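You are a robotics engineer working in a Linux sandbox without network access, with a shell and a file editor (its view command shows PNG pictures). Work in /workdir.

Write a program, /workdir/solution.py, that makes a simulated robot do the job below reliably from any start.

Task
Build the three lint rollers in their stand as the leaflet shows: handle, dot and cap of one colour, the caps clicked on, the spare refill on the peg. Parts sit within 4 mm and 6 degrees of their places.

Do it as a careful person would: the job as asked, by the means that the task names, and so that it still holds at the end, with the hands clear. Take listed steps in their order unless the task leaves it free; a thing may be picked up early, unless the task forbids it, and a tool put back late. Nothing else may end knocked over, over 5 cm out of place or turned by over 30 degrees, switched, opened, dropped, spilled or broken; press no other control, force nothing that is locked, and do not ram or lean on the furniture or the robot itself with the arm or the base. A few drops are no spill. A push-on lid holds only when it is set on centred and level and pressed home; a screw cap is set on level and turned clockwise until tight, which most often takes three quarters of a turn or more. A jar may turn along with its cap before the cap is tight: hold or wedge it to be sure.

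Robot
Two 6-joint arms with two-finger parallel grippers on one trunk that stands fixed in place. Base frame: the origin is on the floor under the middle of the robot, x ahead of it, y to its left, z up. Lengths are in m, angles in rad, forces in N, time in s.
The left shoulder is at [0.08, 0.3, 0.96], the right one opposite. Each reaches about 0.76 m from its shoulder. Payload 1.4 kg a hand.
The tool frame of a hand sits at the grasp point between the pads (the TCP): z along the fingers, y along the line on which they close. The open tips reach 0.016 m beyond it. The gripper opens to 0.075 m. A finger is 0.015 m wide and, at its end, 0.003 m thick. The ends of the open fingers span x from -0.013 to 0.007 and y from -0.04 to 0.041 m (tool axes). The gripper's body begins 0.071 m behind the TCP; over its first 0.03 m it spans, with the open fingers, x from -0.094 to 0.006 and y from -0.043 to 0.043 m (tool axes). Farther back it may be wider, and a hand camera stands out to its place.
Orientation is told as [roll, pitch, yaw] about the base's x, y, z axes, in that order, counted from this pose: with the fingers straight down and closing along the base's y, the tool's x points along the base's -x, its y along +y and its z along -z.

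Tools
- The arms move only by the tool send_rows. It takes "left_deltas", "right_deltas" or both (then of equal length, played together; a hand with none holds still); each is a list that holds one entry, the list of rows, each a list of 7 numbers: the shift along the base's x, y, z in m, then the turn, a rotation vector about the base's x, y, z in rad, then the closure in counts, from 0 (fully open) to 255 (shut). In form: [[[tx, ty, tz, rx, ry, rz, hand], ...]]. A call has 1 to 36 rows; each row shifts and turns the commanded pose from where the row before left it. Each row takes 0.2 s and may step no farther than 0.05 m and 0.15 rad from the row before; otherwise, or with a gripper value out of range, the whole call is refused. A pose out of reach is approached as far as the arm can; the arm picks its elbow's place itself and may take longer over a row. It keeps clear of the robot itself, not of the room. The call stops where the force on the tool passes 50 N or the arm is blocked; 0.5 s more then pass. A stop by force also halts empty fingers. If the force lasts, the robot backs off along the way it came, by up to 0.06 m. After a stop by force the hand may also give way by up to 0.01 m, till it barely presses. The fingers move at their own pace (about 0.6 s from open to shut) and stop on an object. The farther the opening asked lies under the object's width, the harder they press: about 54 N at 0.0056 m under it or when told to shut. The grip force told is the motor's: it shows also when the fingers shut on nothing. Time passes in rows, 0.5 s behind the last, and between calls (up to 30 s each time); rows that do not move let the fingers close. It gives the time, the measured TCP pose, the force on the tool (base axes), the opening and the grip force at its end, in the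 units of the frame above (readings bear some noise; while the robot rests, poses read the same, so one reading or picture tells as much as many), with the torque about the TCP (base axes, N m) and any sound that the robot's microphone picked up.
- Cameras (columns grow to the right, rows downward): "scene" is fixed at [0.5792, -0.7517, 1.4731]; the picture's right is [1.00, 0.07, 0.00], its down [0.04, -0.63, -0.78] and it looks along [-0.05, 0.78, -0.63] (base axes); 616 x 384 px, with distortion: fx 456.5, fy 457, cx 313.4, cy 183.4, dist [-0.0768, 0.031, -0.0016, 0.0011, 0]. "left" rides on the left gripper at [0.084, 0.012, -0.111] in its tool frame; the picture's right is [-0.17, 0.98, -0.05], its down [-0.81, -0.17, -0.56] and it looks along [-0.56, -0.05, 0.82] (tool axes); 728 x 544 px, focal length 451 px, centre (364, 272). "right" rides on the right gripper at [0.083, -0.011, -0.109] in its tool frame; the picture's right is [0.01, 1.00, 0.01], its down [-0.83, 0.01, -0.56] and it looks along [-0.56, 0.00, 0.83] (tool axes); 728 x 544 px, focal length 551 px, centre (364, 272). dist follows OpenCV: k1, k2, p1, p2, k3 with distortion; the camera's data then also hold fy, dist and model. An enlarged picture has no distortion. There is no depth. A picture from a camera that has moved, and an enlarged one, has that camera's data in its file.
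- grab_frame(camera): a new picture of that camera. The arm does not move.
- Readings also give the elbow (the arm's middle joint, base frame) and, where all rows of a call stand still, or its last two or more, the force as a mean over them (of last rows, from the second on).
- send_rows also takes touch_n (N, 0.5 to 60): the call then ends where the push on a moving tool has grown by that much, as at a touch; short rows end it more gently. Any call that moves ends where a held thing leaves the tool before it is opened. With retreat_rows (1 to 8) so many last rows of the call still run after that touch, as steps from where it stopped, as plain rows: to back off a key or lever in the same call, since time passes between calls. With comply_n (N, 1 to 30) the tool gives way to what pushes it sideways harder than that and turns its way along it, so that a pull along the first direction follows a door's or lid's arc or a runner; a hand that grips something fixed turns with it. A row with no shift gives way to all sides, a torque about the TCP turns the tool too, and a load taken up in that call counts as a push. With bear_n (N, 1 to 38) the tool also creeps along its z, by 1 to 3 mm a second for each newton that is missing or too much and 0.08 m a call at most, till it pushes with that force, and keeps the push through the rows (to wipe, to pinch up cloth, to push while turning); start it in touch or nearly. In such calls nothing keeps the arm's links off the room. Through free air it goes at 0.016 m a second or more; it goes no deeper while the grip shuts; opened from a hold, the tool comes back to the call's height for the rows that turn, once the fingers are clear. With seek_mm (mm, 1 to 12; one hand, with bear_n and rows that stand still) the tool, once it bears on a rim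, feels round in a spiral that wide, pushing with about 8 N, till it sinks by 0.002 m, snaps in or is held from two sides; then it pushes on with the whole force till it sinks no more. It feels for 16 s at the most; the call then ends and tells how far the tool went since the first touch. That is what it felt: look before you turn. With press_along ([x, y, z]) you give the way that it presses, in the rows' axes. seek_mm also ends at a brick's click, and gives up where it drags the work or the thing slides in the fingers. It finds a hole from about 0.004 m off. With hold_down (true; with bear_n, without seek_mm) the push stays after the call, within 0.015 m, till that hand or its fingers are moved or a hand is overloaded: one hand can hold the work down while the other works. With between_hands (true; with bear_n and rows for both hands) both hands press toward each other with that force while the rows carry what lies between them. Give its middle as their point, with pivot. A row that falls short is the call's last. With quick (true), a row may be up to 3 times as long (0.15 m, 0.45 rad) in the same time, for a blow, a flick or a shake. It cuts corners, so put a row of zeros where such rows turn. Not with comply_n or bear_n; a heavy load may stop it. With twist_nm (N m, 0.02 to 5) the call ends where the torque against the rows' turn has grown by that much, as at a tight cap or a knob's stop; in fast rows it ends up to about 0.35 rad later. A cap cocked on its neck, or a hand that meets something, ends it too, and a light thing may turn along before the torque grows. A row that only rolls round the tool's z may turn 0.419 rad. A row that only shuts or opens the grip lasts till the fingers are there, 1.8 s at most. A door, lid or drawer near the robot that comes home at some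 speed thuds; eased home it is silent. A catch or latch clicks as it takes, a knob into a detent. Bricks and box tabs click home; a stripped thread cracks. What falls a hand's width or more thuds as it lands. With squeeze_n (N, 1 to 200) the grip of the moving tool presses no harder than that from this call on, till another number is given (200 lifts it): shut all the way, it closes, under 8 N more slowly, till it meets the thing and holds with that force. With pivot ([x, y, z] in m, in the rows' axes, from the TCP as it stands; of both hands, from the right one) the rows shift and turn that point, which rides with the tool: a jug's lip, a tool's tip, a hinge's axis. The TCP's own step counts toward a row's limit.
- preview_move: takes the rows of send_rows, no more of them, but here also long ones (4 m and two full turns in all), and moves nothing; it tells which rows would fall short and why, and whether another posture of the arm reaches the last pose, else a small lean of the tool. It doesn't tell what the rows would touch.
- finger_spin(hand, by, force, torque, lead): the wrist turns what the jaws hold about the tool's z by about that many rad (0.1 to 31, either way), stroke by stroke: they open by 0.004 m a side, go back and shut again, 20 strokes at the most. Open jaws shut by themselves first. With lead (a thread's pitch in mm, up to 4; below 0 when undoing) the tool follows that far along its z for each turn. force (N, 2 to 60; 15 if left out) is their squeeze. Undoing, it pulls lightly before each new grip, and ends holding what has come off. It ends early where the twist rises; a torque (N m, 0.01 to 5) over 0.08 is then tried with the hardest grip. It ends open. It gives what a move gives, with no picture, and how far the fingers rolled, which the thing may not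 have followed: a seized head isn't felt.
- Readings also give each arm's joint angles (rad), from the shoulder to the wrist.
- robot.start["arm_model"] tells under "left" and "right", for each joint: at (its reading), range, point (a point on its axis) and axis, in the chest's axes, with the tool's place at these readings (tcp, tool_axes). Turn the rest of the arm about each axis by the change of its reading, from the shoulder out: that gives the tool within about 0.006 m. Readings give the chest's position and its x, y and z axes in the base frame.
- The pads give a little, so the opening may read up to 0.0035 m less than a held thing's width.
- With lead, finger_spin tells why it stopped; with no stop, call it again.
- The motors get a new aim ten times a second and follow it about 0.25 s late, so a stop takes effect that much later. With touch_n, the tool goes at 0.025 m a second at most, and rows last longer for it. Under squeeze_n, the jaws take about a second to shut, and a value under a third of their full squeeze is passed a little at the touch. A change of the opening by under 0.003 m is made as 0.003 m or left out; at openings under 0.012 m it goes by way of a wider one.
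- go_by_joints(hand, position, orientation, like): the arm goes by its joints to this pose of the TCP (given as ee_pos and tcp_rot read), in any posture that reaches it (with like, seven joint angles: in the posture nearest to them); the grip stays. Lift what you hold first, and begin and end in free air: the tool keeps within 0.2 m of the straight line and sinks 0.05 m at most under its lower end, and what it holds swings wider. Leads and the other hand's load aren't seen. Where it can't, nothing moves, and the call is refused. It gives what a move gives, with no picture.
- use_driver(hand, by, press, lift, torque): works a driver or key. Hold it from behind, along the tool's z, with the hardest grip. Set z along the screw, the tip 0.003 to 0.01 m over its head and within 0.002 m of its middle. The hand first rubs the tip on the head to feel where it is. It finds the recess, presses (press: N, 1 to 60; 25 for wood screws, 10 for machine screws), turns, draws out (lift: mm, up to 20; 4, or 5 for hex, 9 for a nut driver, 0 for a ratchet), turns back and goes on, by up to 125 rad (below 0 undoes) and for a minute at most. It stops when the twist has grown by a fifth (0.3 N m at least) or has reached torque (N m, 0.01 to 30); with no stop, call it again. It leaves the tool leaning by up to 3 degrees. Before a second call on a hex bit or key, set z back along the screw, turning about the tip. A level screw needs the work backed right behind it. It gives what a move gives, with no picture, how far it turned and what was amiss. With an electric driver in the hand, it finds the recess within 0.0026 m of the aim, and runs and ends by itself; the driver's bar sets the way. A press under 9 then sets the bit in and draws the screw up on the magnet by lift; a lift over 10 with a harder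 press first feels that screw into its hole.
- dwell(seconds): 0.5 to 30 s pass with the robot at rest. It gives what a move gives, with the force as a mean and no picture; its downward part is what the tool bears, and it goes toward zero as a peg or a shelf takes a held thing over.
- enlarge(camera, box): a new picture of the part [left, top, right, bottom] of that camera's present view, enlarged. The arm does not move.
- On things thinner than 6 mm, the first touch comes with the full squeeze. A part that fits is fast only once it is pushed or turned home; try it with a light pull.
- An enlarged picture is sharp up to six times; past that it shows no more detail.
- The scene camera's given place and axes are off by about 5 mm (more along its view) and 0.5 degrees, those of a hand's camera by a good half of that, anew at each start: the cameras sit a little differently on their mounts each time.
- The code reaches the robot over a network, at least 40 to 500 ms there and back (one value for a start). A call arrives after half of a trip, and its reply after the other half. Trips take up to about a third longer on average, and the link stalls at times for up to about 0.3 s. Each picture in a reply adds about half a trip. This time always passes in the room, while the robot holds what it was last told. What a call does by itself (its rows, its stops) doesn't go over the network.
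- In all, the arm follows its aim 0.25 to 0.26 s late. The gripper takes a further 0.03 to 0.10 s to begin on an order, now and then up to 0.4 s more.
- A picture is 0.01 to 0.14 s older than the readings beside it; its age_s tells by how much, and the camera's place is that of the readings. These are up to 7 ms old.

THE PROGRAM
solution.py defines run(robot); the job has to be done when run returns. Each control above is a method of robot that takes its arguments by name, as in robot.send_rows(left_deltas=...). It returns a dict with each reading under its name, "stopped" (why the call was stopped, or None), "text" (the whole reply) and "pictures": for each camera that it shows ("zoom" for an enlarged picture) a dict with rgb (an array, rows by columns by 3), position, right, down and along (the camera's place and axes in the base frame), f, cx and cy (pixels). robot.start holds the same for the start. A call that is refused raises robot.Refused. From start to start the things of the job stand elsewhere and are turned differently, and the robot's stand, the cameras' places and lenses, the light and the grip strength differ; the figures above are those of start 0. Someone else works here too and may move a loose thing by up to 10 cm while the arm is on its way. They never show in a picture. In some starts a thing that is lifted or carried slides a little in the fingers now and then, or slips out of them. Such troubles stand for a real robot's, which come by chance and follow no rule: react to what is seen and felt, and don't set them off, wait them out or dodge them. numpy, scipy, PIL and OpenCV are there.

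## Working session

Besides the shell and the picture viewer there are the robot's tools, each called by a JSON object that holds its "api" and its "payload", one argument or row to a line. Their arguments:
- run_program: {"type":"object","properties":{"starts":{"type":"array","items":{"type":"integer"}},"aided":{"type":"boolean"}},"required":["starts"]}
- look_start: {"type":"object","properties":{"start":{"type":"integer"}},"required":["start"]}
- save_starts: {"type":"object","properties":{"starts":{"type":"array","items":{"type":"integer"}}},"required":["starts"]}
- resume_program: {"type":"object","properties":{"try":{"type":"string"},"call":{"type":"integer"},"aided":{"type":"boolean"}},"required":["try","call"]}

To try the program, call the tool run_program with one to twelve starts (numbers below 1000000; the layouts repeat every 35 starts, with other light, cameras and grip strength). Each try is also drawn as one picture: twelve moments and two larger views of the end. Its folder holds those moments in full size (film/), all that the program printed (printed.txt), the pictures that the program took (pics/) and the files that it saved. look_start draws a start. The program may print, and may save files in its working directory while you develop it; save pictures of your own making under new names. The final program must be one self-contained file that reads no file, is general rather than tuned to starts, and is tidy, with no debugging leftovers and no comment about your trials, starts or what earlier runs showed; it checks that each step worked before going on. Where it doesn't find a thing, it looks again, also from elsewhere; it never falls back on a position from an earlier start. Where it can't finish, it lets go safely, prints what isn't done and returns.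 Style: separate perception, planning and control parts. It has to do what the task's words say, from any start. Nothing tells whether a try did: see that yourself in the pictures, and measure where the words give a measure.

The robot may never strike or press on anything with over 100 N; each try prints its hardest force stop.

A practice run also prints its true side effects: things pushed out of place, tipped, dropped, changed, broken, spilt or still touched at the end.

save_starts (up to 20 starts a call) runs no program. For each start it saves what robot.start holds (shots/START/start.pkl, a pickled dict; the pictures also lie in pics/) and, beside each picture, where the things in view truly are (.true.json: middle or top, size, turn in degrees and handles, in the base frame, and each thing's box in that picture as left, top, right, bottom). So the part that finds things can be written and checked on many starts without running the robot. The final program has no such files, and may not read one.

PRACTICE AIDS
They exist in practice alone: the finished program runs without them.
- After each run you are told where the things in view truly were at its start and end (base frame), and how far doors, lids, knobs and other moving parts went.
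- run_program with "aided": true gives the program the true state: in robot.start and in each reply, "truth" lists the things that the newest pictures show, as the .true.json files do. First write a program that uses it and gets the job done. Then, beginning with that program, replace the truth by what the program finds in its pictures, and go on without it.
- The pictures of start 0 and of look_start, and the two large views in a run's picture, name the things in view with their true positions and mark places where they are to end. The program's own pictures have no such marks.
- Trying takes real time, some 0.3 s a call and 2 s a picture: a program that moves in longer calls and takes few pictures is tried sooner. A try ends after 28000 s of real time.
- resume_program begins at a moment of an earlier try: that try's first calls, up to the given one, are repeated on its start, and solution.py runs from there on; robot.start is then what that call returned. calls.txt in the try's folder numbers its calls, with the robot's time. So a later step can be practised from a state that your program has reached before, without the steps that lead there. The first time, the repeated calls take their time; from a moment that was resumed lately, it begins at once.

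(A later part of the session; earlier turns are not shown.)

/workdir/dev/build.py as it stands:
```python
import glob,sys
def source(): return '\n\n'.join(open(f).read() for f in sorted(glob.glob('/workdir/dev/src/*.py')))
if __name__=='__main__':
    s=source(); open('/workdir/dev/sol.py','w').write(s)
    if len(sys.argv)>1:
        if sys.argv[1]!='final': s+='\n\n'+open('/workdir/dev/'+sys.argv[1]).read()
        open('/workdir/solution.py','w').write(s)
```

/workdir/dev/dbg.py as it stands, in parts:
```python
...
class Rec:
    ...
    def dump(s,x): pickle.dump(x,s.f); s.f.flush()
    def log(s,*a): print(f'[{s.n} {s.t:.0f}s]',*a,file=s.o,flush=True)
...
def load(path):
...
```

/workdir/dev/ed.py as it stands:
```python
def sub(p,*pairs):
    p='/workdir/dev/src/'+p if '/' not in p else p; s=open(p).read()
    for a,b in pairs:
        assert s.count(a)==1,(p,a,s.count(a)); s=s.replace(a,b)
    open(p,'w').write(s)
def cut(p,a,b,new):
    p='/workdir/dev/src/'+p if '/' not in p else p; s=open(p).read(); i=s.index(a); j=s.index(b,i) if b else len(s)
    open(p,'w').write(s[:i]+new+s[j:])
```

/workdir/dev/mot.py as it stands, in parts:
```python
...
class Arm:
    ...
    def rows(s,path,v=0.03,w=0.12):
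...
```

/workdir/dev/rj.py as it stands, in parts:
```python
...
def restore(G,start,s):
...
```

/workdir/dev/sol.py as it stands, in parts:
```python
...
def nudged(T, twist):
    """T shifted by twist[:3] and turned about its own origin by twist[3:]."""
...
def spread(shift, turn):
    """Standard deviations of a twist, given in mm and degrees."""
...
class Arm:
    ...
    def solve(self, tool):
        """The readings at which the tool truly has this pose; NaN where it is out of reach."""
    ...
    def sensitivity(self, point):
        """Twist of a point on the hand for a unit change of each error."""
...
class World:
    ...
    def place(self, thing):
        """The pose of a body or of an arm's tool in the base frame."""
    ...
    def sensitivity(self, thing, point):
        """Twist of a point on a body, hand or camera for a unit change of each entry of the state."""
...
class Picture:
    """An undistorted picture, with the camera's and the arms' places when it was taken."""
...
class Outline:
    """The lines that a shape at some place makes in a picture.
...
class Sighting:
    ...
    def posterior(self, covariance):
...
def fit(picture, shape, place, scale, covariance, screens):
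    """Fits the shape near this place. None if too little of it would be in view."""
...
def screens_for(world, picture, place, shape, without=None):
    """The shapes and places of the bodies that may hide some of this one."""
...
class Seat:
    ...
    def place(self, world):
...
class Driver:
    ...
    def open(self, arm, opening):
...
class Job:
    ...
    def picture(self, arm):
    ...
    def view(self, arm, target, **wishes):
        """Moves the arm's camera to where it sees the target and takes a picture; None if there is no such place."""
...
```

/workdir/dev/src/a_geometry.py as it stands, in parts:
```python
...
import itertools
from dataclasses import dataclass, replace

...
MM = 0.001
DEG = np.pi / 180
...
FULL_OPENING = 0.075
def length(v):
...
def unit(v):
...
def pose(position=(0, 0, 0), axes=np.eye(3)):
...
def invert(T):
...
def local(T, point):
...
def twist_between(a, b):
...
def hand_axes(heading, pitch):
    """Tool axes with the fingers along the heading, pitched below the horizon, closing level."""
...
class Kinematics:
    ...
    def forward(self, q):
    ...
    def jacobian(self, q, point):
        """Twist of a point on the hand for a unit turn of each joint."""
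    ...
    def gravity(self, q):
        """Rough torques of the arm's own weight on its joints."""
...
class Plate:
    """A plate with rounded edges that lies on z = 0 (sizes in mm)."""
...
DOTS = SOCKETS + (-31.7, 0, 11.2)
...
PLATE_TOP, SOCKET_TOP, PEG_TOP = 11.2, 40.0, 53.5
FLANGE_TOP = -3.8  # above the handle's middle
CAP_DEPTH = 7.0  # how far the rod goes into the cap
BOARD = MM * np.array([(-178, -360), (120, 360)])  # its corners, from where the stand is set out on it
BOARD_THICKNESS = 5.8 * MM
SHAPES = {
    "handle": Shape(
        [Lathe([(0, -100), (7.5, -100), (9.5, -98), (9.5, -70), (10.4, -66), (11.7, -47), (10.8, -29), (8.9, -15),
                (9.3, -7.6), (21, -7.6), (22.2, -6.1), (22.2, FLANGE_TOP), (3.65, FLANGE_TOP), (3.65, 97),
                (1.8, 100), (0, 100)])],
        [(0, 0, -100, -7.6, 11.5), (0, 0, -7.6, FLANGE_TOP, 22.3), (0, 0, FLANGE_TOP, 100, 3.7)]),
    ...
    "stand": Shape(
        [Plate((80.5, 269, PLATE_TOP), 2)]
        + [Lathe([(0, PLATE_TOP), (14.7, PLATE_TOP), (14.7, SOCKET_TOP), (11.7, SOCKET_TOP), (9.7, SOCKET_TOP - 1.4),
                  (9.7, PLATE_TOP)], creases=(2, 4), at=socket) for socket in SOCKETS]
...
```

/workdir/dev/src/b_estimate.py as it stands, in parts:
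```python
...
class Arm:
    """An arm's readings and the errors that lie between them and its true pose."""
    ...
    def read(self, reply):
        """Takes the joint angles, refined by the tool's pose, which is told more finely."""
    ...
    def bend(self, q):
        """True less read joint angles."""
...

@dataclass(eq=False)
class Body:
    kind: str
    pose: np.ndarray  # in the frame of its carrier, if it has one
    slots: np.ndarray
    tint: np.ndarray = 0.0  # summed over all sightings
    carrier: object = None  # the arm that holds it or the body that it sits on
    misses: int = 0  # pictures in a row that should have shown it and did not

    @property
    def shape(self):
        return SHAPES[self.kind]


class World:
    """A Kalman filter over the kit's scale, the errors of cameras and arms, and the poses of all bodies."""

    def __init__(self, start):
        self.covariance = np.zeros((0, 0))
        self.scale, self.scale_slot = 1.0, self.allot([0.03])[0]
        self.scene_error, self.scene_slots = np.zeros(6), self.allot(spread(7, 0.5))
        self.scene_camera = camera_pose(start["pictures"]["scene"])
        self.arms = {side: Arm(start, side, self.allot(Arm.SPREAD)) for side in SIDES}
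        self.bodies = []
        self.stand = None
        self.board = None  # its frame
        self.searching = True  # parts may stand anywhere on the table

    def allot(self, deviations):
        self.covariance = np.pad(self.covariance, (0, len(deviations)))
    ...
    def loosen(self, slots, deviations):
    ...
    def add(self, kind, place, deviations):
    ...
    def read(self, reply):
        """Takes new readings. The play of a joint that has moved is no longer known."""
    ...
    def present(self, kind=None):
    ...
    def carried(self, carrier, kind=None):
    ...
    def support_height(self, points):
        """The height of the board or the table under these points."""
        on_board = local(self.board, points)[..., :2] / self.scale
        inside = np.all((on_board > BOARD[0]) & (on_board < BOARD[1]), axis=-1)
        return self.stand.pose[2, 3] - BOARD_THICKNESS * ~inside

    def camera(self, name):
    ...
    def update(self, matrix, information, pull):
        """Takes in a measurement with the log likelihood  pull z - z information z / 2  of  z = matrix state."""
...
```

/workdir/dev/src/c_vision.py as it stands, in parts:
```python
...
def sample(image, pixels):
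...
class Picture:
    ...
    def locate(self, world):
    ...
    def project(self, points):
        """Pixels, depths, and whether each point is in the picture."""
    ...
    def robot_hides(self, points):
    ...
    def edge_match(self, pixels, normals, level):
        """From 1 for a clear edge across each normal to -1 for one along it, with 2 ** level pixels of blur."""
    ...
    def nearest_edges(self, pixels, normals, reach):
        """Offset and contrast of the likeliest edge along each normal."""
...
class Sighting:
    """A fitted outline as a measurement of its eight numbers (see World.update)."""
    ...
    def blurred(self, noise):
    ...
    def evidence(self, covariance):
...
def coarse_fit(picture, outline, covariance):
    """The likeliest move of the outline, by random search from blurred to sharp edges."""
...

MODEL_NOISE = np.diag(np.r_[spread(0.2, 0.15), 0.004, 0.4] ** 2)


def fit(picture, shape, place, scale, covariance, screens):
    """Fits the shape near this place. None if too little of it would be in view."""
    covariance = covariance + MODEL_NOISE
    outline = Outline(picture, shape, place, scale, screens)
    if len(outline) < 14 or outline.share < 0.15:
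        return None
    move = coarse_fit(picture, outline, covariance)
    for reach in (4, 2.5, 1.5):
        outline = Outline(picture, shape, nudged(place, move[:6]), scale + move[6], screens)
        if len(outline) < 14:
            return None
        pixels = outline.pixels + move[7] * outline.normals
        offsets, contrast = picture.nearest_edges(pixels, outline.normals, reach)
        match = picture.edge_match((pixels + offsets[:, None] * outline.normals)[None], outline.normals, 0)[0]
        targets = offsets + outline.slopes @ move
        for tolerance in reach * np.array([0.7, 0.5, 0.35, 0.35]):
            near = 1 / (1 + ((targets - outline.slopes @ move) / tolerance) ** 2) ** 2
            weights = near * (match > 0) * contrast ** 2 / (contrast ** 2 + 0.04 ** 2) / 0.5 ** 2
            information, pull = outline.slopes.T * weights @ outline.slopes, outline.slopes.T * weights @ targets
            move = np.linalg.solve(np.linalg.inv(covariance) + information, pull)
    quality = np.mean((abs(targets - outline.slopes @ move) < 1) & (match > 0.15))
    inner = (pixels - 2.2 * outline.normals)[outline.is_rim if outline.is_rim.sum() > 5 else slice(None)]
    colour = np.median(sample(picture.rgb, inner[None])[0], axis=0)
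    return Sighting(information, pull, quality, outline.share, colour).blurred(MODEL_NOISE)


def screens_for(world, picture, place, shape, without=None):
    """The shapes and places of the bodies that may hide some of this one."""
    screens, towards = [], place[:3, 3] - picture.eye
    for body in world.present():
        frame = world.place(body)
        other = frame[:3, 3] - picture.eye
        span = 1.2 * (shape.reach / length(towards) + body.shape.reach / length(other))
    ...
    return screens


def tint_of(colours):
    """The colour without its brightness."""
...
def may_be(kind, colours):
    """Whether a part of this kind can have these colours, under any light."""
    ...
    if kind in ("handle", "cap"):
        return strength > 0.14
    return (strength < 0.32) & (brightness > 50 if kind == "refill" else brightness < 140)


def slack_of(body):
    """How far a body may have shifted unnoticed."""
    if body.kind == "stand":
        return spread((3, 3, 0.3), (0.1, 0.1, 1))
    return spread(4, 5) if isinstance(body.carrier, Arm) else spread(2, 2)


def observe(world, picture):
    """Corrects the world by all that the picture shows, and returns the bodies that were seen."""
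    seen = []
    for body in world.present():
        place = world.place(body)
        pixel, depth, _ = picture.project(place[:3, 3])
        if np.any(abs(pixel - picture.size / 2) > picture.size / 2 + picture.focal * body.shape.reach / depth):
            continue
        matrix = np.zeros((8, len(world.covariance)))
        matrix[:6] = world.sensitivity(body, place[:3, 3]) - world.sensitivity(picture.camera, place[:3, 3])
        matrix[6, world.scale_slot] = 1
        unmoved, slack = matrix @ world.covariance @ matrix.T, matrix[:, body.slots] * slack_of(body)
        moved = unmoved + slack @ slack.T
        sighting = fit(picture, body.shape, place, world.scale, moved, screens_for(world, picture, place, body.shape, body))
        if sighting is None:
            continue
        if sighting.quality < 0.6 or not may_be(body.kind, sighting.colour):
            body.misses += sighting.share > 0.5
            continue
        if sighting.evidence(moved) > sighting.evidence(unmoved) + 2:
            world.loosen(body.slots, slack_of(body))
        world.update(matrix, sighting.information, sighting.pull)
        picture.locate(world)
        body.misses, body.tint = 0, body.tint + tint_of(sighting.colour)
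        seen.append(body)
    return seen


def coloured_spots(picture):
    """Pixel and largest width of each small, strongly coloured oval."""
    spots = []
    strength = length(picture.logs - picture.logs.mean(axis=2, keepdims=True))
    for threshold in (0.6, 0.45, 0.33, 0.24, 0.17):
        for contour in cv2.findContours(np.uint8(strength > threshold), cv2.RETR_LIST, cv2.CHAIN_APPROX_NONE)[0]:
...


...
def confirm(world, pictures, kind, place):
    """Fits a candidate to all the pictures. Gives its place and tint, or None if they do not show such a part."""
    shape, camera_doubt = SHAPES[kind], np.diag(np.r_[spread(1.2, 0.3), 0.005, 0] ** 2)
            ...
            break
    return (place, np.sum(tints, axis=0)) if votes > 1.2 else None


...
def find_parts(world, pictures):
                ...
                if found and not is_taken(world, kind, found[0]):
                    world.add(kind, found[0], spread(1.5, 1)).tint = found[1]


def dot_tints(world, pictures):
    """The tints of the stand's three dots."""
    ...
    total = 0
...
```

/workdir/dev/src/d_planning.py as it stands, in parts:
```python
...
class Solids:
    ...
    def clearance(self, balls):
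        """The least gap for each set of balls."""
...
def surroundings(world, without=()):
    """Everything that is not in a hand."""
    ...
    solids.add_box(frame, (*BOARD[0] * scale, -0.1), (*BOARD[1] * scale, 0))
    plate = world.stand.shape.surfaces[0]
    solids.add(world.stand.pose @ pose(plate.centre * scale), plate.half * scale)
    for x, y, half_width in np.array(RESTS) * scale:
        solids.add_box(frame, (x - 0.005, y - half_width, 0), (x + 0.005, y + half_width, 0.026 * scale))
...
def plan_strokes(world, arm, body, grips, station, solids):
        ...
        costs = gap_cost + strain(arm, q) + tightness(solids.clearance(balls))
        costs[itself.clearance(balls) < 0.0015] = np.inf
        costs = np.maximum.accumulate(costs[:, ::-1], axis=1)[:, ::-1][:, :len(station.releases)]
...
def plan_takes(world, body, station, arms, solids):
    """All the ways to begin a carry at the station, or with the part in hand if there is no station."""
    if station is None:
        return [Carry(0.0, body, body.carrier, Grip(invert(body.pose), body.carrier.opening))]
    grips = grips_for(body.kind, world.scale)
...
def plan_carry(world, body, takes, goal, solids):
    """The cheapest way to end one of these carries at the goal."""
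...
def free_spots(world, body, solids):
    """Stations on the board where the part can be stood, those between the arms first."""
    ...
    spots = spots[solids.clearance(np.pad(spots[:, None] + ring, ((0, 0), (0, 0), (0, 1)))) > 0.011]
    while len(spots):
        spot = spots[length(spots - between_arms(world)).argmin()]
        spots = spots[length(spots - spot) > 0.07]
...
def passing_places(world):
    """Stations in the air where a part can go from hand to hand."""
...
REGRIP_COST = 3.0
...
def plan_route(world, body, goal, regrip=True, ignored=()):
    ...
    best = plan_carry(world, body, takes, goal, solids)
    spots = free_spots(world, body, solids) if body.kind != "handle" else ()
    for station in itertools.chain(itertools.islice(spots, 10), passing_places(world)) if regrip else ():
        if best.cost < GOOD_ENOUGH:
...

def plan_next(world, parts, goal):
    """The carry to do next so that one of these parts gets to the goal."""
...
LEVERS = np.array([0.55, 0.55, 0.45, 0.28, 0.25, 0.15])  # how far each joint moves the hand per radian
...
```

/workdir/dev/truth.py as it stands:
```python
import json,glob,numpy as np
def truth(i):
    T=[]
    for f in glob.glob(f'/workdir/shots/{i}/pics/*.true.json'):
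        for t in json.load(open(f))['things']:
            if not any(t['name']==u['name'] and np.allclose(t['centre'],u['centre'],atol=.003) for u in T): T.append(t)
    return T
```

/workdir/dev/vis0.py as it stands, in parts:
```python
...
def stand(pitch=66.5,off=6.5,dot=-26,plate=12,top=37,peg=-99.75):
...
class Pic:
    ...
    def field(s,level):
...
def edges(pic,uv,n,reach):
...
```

```bash
cd /workdir/dev; export OMP_NUM_THREADS=1 OPENBLAS_NUM_THREADS=1; cat > at.py <<'E'
from tw import *
import dbg,sol,rj
class Run:
    def __init__(s,d): s.L=dbg.load(d+'/log.pkl'); s.S=dict(dbg.load(d+'/snaps.pkl'))
    def at(s,n):
        w=rj.restore(vars(sol),s.L[0][2],s.S[n]); name,k,r=s.L[n]
        return w,Picture(w,k['camera'],r['pictures']['zoom' if name=='enlarge' else k['camera']])
nm=lambda b:b.kind[0]+str((b.slots[0]-67)//6)
def body(w,n): return next(b for b in w.bodies if nm(b)==n)
def crop(w,p,b,Ps,z=3,m=30):
    os=[Outline(p,b.shape,P,w.scale,screens_for(w,p,P,b.shape,b)) for P in Ps]; lo=(os[0].pixels.min(0)-m).clip(0).astype(int); hi=(os[0].pixels.max(0)+m).astype(int)
    im=cv2.resize(cv2.cvtColor(p.rgb,cv2.COLOR_RGB2BGR)[lo[1]:hi[1],lo[0]:hi[0]],None,fx=z,fy=z,interpolation=cv2.INTER_CUBIC)
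    for o,c in zip(os,((0,0,255),(0,255,0))):
        for u in o.pixels: cv2.circle(im,tuple(np.round(((u-lo+.5)*z-.5)*16).astype(int)),24,c,-1,cv2.LINE_AA,4)
    return im
E
python3 - <<'E'
from at import *
R=Run('../runs/012_start0'); w,p=R.at(728); b=body(w,'c11'); P=w.place(b); C=np.diag(np.r_[spread(4,8),.003,0]**2)
s=fit(p,b.shape,P,w.scale,C,[]); m=s.posterior(C)[0]; print(s.quality,s.share,m*1e3,w.scale,b.pose)
cv2.imwrite('/tmp/m.png',crop(w,p,b,[P,nudged(P,m[:6])],5))
E
```

```text
0.9863013698630136 0.6517857142857143 [ 0.0643 -0.2385 -0.9119 -7.6608  4.8317 -0.0083 -0.007   0.    ] 1.018590987951292 [[-0.5622 -0.4319 -0.7052  0.0008]
 [-0.6092  0.793  -0.0001 -0.    ]
 [ 0.5593  0.4296 -0.709   0.015 ]
 [ 0.      0.      0.      1.    ]]
```

View /tmp/m.png

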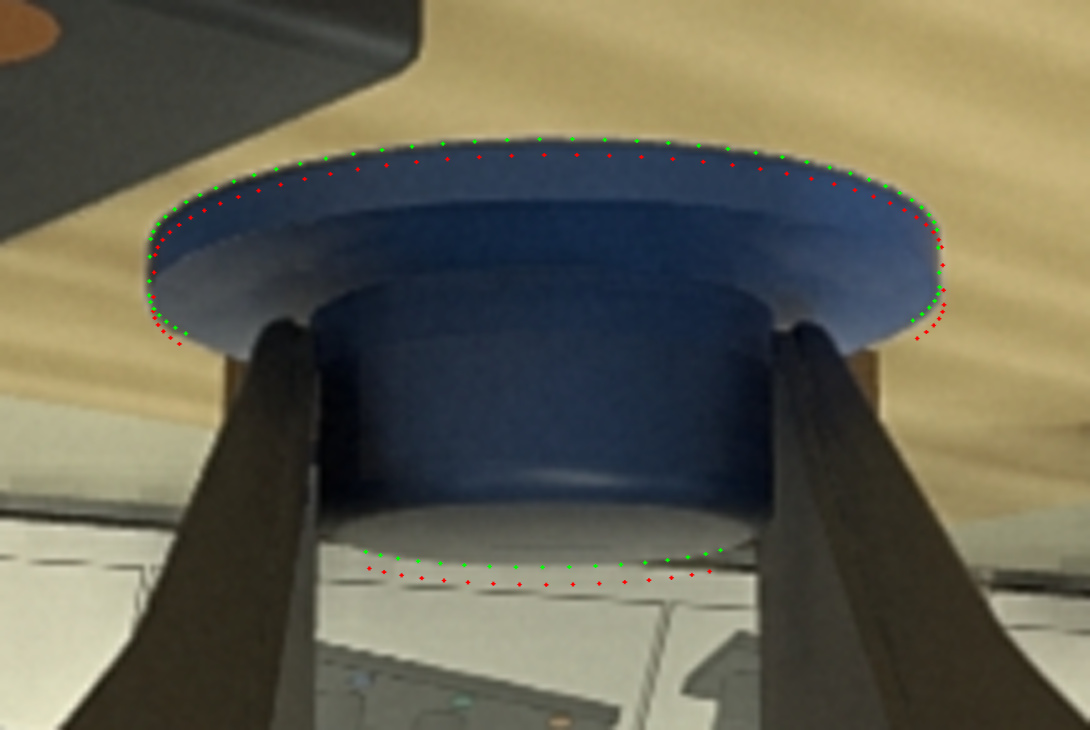

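```bash
cd /workdir/dev; export OMP_NUM_THREADS=1 OPENBLAS_NUM_THREADS=1; python3 - <<'E'
from ed import *
cut('c_vision.py','def fit(picture','def screens_for','''def fine_fit(picture, shape, place, scale, covariance, screens, move):
    """Draws the outline, moved by so much, onto the nearest edges."""
    for reach in (4, 2.5, 1.5):
        outline = Outline(picture, shape, nudged(place, move[:6]), scale + move[6], screens)
        if len(outline) < FEWEST_POINTS:
            return None
        pixels = outline.pixels + move[7] * outline.normals
        offsets, contrast = picture.nearest_edges(pixels, outline.normals, reach)
        match = picture.edge_match((pixels + offsets[:, None] * outline.normals)[None], outline.normals, 0)[0]
        targets = offsets + outline.slopes @ move
        for tolerance in reach * np.array([0.7, 0.5, 0.35, 0.35]):
            near = 1 / (1 + ((targets - outline.slopes @ move) / tolerance) ** 2) ** 2
            weights = near * (match > 0) * contrast ** 2 / (contrast ** 2 + 0.04 ** 2) / 0.5 ** 2
            information, pull = outline.slopes.T * weights @ outline.slopes, outline.slopes.T * weights @ targets
            move = np.linalg.solve(np.linalg.inv(covariance) + information, pull)
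    quality = np.mean((abs(targets - outline.slopes @ move) < 1) & (match > 0.15))
    inner = (pixels - 2.2 * outline.normals)[outline.is_rim if outline.is_rim.sum() > 5 else slice(None)]
    colour = np.median(sample(picture.rgb, inner[None])[0], axis=0)
    return Sighting(information, pull, quality, outline.share, colour).blurred(MODEL_NOISE)


def fit(picture, shape, place, scale, covariance, screens):
    """Fits the shape at this place or, failing that, near it. None if too little of it would be in view."""
    covariance = covariance + MODEL_NOISE
    outline = Outline(picture, shape, place, scale, screens)
    if len(outline) < FEWEST_POINTS or outline.share < 0.15:
        return None
    sightings = [fine_fit(picture, shape, place, scale, covariance, screens, np.zeros(8))]
    if not sightings[0] or sightings[0].quality < 0.9:
        sightings.append(fine_fit(picture, shape, place, scale, covariance, screens,
                                  coarse_fit(picture, outline, covariance)))
    return max(filter(None, sightings), key=lambda found: found.quality + 0.04 * (found is sightings[0]), default=None)


''')
sub('c_vision.py',("0.004, 0.4] ** 2)\n","0.004, 0.4] ** 2)\nFEWEST_POINTS = 14\n"))
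E
python3 build.py; cat > a7.py <<'E'
from at import *
R=Run(sys.argv[1]); rows=[]
for n in R.S:
    if n<62: continue
    w,p=R.at(n)
    for b in w.bodies:
        P=w.place(b); M=np.zeros((8,len(w.covariance))); M[:6]=w.sensitivity(b,P[:3,3])-w.sensitivity(p.camera,P[:3,3]); M[6,0]=1
        U=M@w.covariance@M.T; sl=M[:,b.slots]*slack_of(b); V=U+sl@sl.T
        if p.project(P[:3,3])[1]<.03: continue
        s=fit(p,b.shape,P,w.scale,V,screens_for(w,p,P,b.shape,b))
        if s:
            c='free' if b.carrier is None else 'seat' if isinstance(b.carrier,Body) else 'own' if b.carrier.side==p.camera else 'held'
            rows.append((n,p.camera=='scene',nm(b),c,s.share,s.quality,s.evidence(V)-s.evidence(U),bool(may_be(b.kind,s.colour)),tuple(s.colour)))
pickle.dump(rows,open(sys.argv[2],'wb'))
E
(python3 a7.py ../runs/012_start0 /tmp/r0.pkl & python3 a7.py ../runs/012_start6 /tmp/r6.pkl; wait); cat > a8.py <<'E'
import pickle,numpy as np,collections,sys
np.set_printoptions(precision=2,suppress=True,linewidth=200)
R=sum((pickle.load(open(f,'rb')) for f in sys.argv[1:]),[]); g=collections.defaultdict(list)
for r in R: g[(r[2][0],r[3],'scene' if r[1] else 'hand')].append(r[4:8])
for k,v in sorted(g.items()):
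    v=np.array(v,float); print(*k,len(v),'share',np.percentile(v[:,0],[5,50,95]),'q',np.percentile(v[:,1],[2,10,50]),'gain>2',((v[:,2]>2)&(v[:,1]>.6)).sum(),np.sort(v[(v[:,2]>2)&(v[:,1]>.6),0])[-6:],'badcol',((v[:,3]==0)&(v[:,1]>.6)).sum())
print([(r[0],r[2],tuple(map(int,r[8]))) for r in R if not r[7] and r[5]>.6][:20])
E
python3 a8.py /tmp/r0.pkl /tmp/r6.pkl
```

```text
c free hand 145 share [0.32 1.   1.  ] q [0.12 0.85 0.96] gain>2 4 [0.33 1.   1.   1.  ] badcol 2
c free scene 54 share [0.36 0.79 1.  ] q [0.81 0.87 0.94] gain>2 1 [0.62] badcol 0
c held hand 19 share [0.77 0.82 0.84] q [0.82 0.89 0.96] gain>2 0 [] badcol 1
c held scene 6 share [0.28 0.66 0.77] q [0.48 0.68 0.94] gain>2 0 [] badcol 0
c own hand 29 share [0.64 0.67 0.71] q [0.3  0.91 0.98] gain>2 1 [0.67] badcol 3
c seat hand 46 share [0.18 0.79 1.  ] q [0.83 0.88 0.94] gain>2 1 [0.69] badcol 1
c seat scene 5 share [0.54 0.64 0.9 ] q [0.87 0.87 0.94] gain>2 0 [] badcol 0
d free hand 50 share [0.28 0.4  0.72] q [0.75 0.78 0.91] gain>2 2 [0.24 0.29] badcol 0
d free scene 17 share [0.33 0.65 0.96] q [0.88 0.94 0.97] gain>2 1 [0.65] badcol 0
d held hand 15 share [0.43 0.54 0.83] q [0.97 0.97 1.  ] gain>2 2 [0.42 0.43] badcol 0
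d held scene 3 share [0.37 0.54 0.74] q [0.84 0.85 0.86] gain>2 0 [] badcol 0
d own hand 21 share [0.54 0.67 0.8 ] q [0.93 0.94 0.98] gain>2 0 [] badcol 0
d seat hand 357 share [0.19 0.32 0.94] q [0.5  0.68 0.9 ] gain>2 78 [0.49 0.55 0.56 0.58 0.64 0.72] badcol 14
d seat scene 37 share [0.2  0.31 0.7 ] q [0.68 0.75 0.92] gain>2 6 [0.25 0.26 0.27 0.31 0.31 0.35] badcol 2
h free hand 81 share [0.42 0.7  0.98] q [0.81 0.86 0.94] gain>2 0 [] badcol 11
h free scene 11 share [0.49 0.96 1.  ] q [0.93 0.93 0.99] gain>2 0 [] badcol 0
h held hand 40 share [0.62 0.71 0.79] q [0.88 0.9  0.95] gain>2 0 [] badcol 0
h held scene 10 share [0.33 0.47 0.55] q [0.96 0.96 0.96] gain>2 0 [] badcol 1
h own hand 47 share [0.37 0.44 0.44] q [0.84 0.86 0.91] gain>2 2 [0.37 0.44] badcol 3
h seat hand 290 share [0.17 0.35 0.78] q [0.76 0.86 0.93] gain>2 22 [0.37 0.37 0.39 0.41 0.47 0.71] badcol 29
h seat scene 51 share [0.19 0.31 0.73] q [0.74 0.86 0.93] gain>2 10 [0.24 0.24 0.28 0.29 0.37 0.54] badcol 3
r free hand 226 share [0.22 0.66 1.  ] q [0.83 0.87 0.94] gain>2 4 [0.2  0.49 0.52 0.62] badcol 0
r free scene 39 share [0.37 0.83 1.  ] q [0.94 0.96 0.99] gain>2 0 [] badcol 0
r held hand 65 share [0.42 0.52 0.84] q [0.83 0.87 0.95] gain>2 6 [0.64 0.82 0.82 0.83 0.83 0.83] badcol 0
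r held scene 9 share [0.32 0.45 0.76] q [0.79 0.79 0.92] gain>2 0 [] badcol 0
r own hand 74 share [0.45 0.52 0.75] q [0.85 0.88 0.97] gain>2 3 [0.45 0.45 0.63] badcol 0
r seat hand 288 share [0.23 0.5  0.74] q [0.73 0.84 0.96] gain>2 23 [0.64 0.64 0.66 0.68 0.76 0.92] badcol 0
r seat scene 38 share [0.2  0.5  0.83] q [0.78 0.86 0.98] gain>2 4 [0.4  0.51 0.58 0.58] badcol 0
s free hand 136 share [0.2  0.46 0.86] q [0.75 0.78 0.9 ] gain>2 0 [] badcol 0
s free scene 48 share [0.17 0.41 0.79] q [0.77 0.8  0.88] gain>2 1 [0.37] badcol 0
[(65, 'c11', (31, 34, 41)), (77, 'c11', (33, 35, 44)), (145, 'h10', (66, 67, 73)), (157, 'h10', (64, 65, 76)), (189, 'h10', (53, 60, 61)), (198, 'h10', (53, 62, 64)), (204, 'h10', (54, 61, 62)), (210, 'h10', (57, 66, 69)), (216, 'h10', (54, 62, 65)), (224, 'h10', (55, 62, 63)), (232, 'h10', (49, 54, 57)), (237, 'h10', (44, 50, 52)), (257, 'h10', (61, 69, 72)), (258, 'h10', (65, 71, 75)), (260, 'h10', (54, 52, 66)), (264, 'h10', (76, 77, 78)), (555, 'h10', (58, 57, 69)), (587, 'h10', (64, 64, 65)), (594, 'h10', (61, 61, 64)), (600, 'h10', (56, 56, 60))]
```

```bash
cd /workdir/dev; export OMP_NUM_THREADS=1 OPENBLAS_NUM_THREADS=1; cp -r src src_012; python3 - <<'E'
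from ed import *
sub('a_geometry.py',("from dataclasses import dataclass, replace","from dataclasses import dataclass, field, replace"))
sub('b_estimate.py',("    tint: np.ndarray = 0.0  # summed over all sightings\n","    tints: list = field(default_factory=list)  # as it was seen in each picture\n"),
('''        """The height of the board or the table under these points."""
        on_board = local(self.board, points)[..., :2] / self.scale
        inside = np.all((on_board > BOARD[0]) & (on_board < BOARD[1]), axis=-1)
        return self.stand.pose[2, 3] - BOARD_THICKNESS * ~inside
''','''        """The height of the table, the board or the stand's plate under these points."""
        on_board, on_stand = (local(frame, points)[..., :2] / self.scale for frame in (self.board, self.stand.pose))
        over_board = np.all((on_board > BOARD[0]) & (on_board < BOARD[1]), axis=-1)
        over_plate = np.all(abs(on_stand) < PLATE.half[:2], axis=-1)
        return self.stand.pose[2, 3] + np.where(over_plate, PLATE_TOP * MM, -BOARD_THICKNESS * ~over_board)
'''))
sub('a_geometry.py',("        [Plate((80.5, 269, PLATE_TOP), 2)]\n","        [PLATE]\n"),("FLANGE_TOP = -3.8 ","PLATE = Plate((80.5, 269, PLATE_TOP), 2)\nFLANGE_TOP = -3.8 "))
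sub('d_planning.py',('''    plate = world.stand.shape.surfaces[0]
    solids.add(world.stand.pose @ pose(plate.centre * scale), plate.half * scale)
''','''    solids.add(world.stand.pose @ pose(PLATE.centre * scale), PLATE.half * scale)
'''))
sub('c_vision.py',("        return strength > 0.14\n","        return (strength > 0.14) | (brightness < 90)\n"),
("    return (place, np.sum(tints, axis=0)) if votes > 1.2 else None","    return (place, tints) if votes > 1.2 else None"),
("spread(1.5, 1)).tint = found[1]","spread(1.5, 1)).tints = found[1]"),
("Gives its place and tint, or None","Gives its place and tints, or None"))
cut('c_vision.py','def slack_of','def coloured_spots','''def slack_of(body):
    """How far a body may have shifted unnoticed."""
    if body.kind == "stand":
        return spread((3, 3, 0.3), (0.1, 0.1, 1))
    return spread(4, 5) if isinstance(body.carrier, Arm) else spread(2, 2)


def is_in_view(world, picture, body):
    """False for a body that is outside the picture, and for a drum that is inside its refill."""
    if body.kind == "drum" and isinstance(body.carrier, Body) and world.carried(body.carrier, "refill"):
        return False
    pixel, depth, _ = picture.project(world.place(body)[:3, 3])
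    return np.all(abs(pixel - picture.size / 2) < picture.size / 2 + picture.focal * body.shape.reach / depth)


def observe_body(world, picture, body):
    """Corrects the world by the body's outline in the picture. Tells whether it was seen."""
    place = world.place(body)
    matrix = np.zeros((8, len(world.covariance)))
    matrix[:6] = world.sensitivity(body, place[:3, 3]) - world.sensitivity(picture.camera, place[:3, 3])
    matrix[6, world.scale_slot] = 1
    unmoved, slack = matrix @ world.covariance @ matrix.T, matrix[:, body.slots] * slack_of(body)
    moved = unmoved + slack @ slack.T
    screens = screens_for(world, picture, place, body.shape, body)
    sighting = fit(picture, body.shape, place, world.scale, moved, screens)
    if sighting is None:
        return False
    is_near = body is world.stand or body in world.carried(world.arms.get(picture.camera, "no hand"))
    is_plain = sighting.share > (0.3 if is_near else 0.52)
    if sighting.quality < (0.6 if may_be(body.kind, sighting.colour) else 0.8):
        body.misses += is_plain
        return False
    if sighting.evidence(moved) > sighting.evidence(unmoved) + 2:
        if not is_plain or sighting.quality < 0.72:
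            return False
        world.loosen(body.slots, slack_of(body))
    world.update(matrix, sighting.information, sighting.pull)
    picture.locate(world)
    body.misses = 0
    body.tints.append(tint_of(sighting.colour))
    return True


def observe(world, picture):
    """Corrects the world by all that the picture shows, and returns the bodies that were seen."""
    bodies = [body for kind in ("stand", "handle", "refill", "drum", "cap") for body in world.present(kind)]
    return [body for body in bodies if is_in_view(world, picture, body) and observe_body(world, picture, body)]


''')
cut('c_vision.py','def dot_tints',None,'''def dot_tints(world, picture):
    """The tints of those of the stand's dots that the picture shows."""
    dots = np.array([world.on_stand(dot) for dot in DOTS])
    pixels, _, shown = picture.project(dots)
    tints = tint_of(sample(picture.rgb, pixels[None])[0])
    return {dot: tints[dot] for dot in np.flatnonzero(shown & ~picture.robot_hides(dots))}


def parts_by_dot(world, kind, dots):
    """Shares out the known parts of a kind among the dots, given by their tints, so that the colours agree best."""
    parts = world.present(kind)
    misfit = [[length(np.mean(part.tints, axis=0) - np.mean(dot, axis=0)) ** 2 for dot in dots] for part in parts]
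    order = min(itertools.permutations(range(len(dots)), len(parts)),
                key=lambda order: sum(row[dot] for row, dot in zip(misfit, order)))
    return dict(zip(order, parts))
''')
# planning
cut('d_planning.py','@dataclass\nclass Grip','@dataclass\nclass Station','''@dataclass
class Grip:
    """A way to hold a part, whichever way round its axis the hand comes."""
    tool: np.ndarray  # in the part's frame
    width: float
    cost: float = 0.0
    margin: float = 0.0015  # that the open hand has to keep from the part


def grips_for(kind, scale):
    """Each grip has the part's axis cross a point of the pads at some height and pitch (lengths in mm)."""
    grips, full_width = [], 2 * SHAPES[kind].radius / MM
    for pitch in np.arange(-180, 180, 3 if kind in ("handle", "cap") else 6) * DEG:
        if kind == "handle":  # by its rod
            choices = [((-2, 0, 5), height, 7.3, height / 80) for height in (15, 26, 42, 62)]
        elif kind == "cap" and np.sin(pitch) > 0.4:  # by its knob, with the tips just above its disc
            choices = [((0, 0, 12), -2 + 4 * np.sin(pitch) + 6 * abs(np.cos(pitch)), 24, 0)]
        elif kind == "cap":  # from its underside, by the rim
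            choices = [((0, 0, 11), -6.3, full_width, 1)] if np.sin(pitch) < -0.6 else []
        else:
            awkward = min((pitch - 0.6) ** 2, 1)
            choices = [((-2, 0, 4), height, full_width, awkward + (height < 20) / 4) for height in (32, 14, -14, -32)]
        for crossing, height, width, cost in choices:
            tool = pose(height * scale * MM * Z, hand_axes(0.0, pitch)) @ pose(-np.array(crossing) * MM)
            grips.append(Grip(tool, width * scale * MM, cost))
    return grips


''')
sub('d_planning.py',("itself.clearance(balls) < 0.0015]","itself.clearance(balls) < grips[index].margin]"),
("Grip(invert(body.pose), body.carrier.opening))]","Grip(invert(body.pose), body.carrier.opening, margin=-0.004))]"),
('''def plan_next(''','''def plan_parking(world, body, origin):
    """A carry that puts the held part down on a free spot, or else where it came from."""
    solids = surroundings(world, [body])
    takes = plan_takes(world, body, None, [body.carrier], solids)
    spots = itertools.islice(free_spots(world, body, solids), 20)
    carries = [plan_carry(world, body, takes, spot, solids) for spot in (*spots, origin)]
    return min(carries, key=lambda carry: carry.cost + REGRIP_COST * (carry is carries[-1]))


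def plan_next('''),
("    while len(spots):\n","    while len(spots) and body.kind != \"handle\":\n"),
('''    spots = free_spots(world, body, solids) if body.kind != "handle" else ()
    for station in itertools.chain(itertools.islice(spots, 10), passing_places(world)) if regrip else ():''',
'''    spots = itertools.islice(free_spots(world, body, solids), 10)
    for station in itertools.chain(spots, passing_places(world)) if regrip else ():'''))
E
cat > src/e_control.py <<'E'
# ======================================================================================================
# Control
# ======================================================================================================

class Setback(Exception):
    """A step did not work; it may be tried again."""


class Impasse(Setback):
    """A setback after which it is of no use to try again at once."""


class Driver:
    """Moves the arms. Their joints stick, so fine moves shake the commands within the friction."""
    FRICTION = np.array([6, 3, 12, 9, 8, 9]) * 1e-3  # how far a command may be off before its joint moves
    FRICTION_BY_LOAD = np.array([0, 1.35, 0, 0, 0, 0]) * 1e-3
    STIFFNESS = np.array([80, 80, 80, 10, 10, 10.0])
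    SHUT = 255.0

    def __init__(self, robot, world):
        self.robot, self.world, self.reply = robot, world, robot.start
        self.aim = {arm: arm.joints for arm in world.arms.values()}  # where an arm would rest without friction
        self.closure = {arm: 0.0 for arm in world.arms.values()}
        self.sounds = ""

    def send(self, arm, postures, **options):
        poses = arm.kinematics.forward(np.array([self.aim[arm], *postures]))
        if not np.isfinite(poses).all():
            raise Setback("a pose is out of reach")
        rows = []
        for step in itertools.starmap(twist_between, itertools.pairwise(poses)):
            count = 1 + int(max(length(step[:3]) / 0.049, length(step[3:]) / 0.149))
            rows += [[*(step / count).tolist(), self.closure[arm]]] * count
        for first in range(0, len(rows), 36):
            try:
                self.reply = self.robot.send_rows(**{f"{arm.side}_deltas": [rows[first:first + 36]]}, **options)
                self.world.read(self.reply)
                self.sounds += str(self.reply.get("heard", ""))
                trouble = self.reply["stopped"]
            except self.robot.Refused as refusal:
                trouble = f"refused: {refusal}"
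            if trouble:
                self.aim[arm] = arm.joints
                raise Setback(f"the {arm.side} arm stopped ({trouble})")
        self.aim[arm] = postures[-1]

    def friction(self, arm, q):
        return self.FRICTION + self.FRICTION_BY_LOAD * abs(arm.kinematics.gravity(q))

    def shaken(self, arm, postures, amplitudes):
        """The postures with a shake that has these amplitudes, as multiples of the friction."""
        signs = (-1.0) ** np.arange(len(amplitudes), 0, -1)
        return postures + (amplitudes * signs)[:, None] * self.friction(arm, postures)

    def travel(self, arm, path, speed=0.16):
        """Follows a path through free air, easing in and out at each corner."""
        postures = []
        for a, b in itertools.pairwise([self.aim[arm], *path]):
            count = 3 + int(max(length((b - a) * LEVERS) / (0.2 * speed), length(b - a) / 0.12))
            postures += list(a + np.outer(1 - np.cos(np.linspace(0, np.pi, count + 1)[1:]), b - a) / 2)
        self.send(arm, postures + list(self.shaken(arm, path[-1], np.linspace(1.5, 0, 9))))
        self.aim[arm] = arm.joints

    def slide(self, arm, tool, speed=0.05):
        """Moves the tool along a straight line."""
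        start = arm.tool(self.aim[arm])
        twist = twist_between(start, tool)
        count = 2 + int(length(twist[:3]) / (0.2 * speed))
        line = arm.solve(nudged(start, np.outer(np.minimum(np.arange(1, count + 9) / count, 1), twist)))
        self.send(arm, self.shaken(arm, line, np.r_[np.full(count, 1.2), np.linspace(1.4, 0, 8)]))

    def settle(self, arm, tool, tolerance, point=(0, 0, 0)):
        """Brings the tool in free air to a pose close by, till a point (tool axes) is within the tolerance."""
        for _ in range(3):
            self.aim[arm] = self.aim[arm] + 0.6 * (arm.joints - self.aim[arm]).clip(-0.012, 0.012)
            if length(((arm.tool() - tool) @ (*point, 1))[:3] / tolerance) < 1:
                break
            self.send(arm, self.shaken(arm, arm.solve(tool), np.linspace(1.5, 0, 12)))

    def press(self, arm, tool, force, point):
        """Holds the tool at a pose while it bears down on the point with this force."""
        q = arm.solve(tool)
        torques = -force * arm.kinematics.jacobian(q + arm.bend(q), local(arm.base, point))[2]
        target = q + torques * (1 / self.STIFFNESS + arm.errors[Arm.SAG])
        ramp = np.r_[np.linspace(self.aim[arm], target, 7)[1:], [target] * 4]
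        self.send(arm, self.shaken(arm, ramp, 0.8 * np.r_[np.ones(6), np.linspace(1, 0, 4)]))

    def skid(self, arm, point):
        """The level direction in which a point that the arm carries skids when it is pushed against a floor."""
        motion = arm.kinematics.jacobian(arm.joints + arm.bend(arm.joints), local(arm.base, point))[:3]
        return unit(motion / self.STIFFNESS @ motion[2] * [1, 1, 0])

    def open(self, arm, opening):
        self.closure[arm] = float(self.SHUT * np.clip(1 - opening / FULL_OPENING, 0, 1))
        self.send(arm, [self.aim[arm]] * 2, squeeze_n=200)

    def close(self, arm, force):
        self.closure[arm] = self.SHUT
        self.send(arm, [self.aim[arm]] * 2, squeeze_n=force)

    def holds_something(self, arm):
        return self.closure[arm] == self.SHUT and arm.opening > 0.0025

    def heard_click(self):
        return "snap" in self.sounds or "click" in self.sounds
E
grep -h "close" ../runs/012_start*/out.txt | awk '{print $4,$5}' | tr '\n' ';'
```

```text
0.0068 53.7;0.0068 53.8;0.0068 53.9;0.0346 35.8;0.0349 32.1;0.0344 32.5;0.0454 15.9;0.0446 15.4;0.0455 15.9;0.0238 53.8;0.0 41.7;0.0241 53.5;0.0241 53.9;0.0446 16.4;0.0069 54.2;0.0069 53.7;0.0069 53.5;0.034 32.6;0.0349 32.0;0.0355 33.0;0.0454 16.4;0.0456 16.7;0.046 15.6;0.0244 54.4;0.0246 54.4;0.0244 54.3;0.046 15.1;
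```

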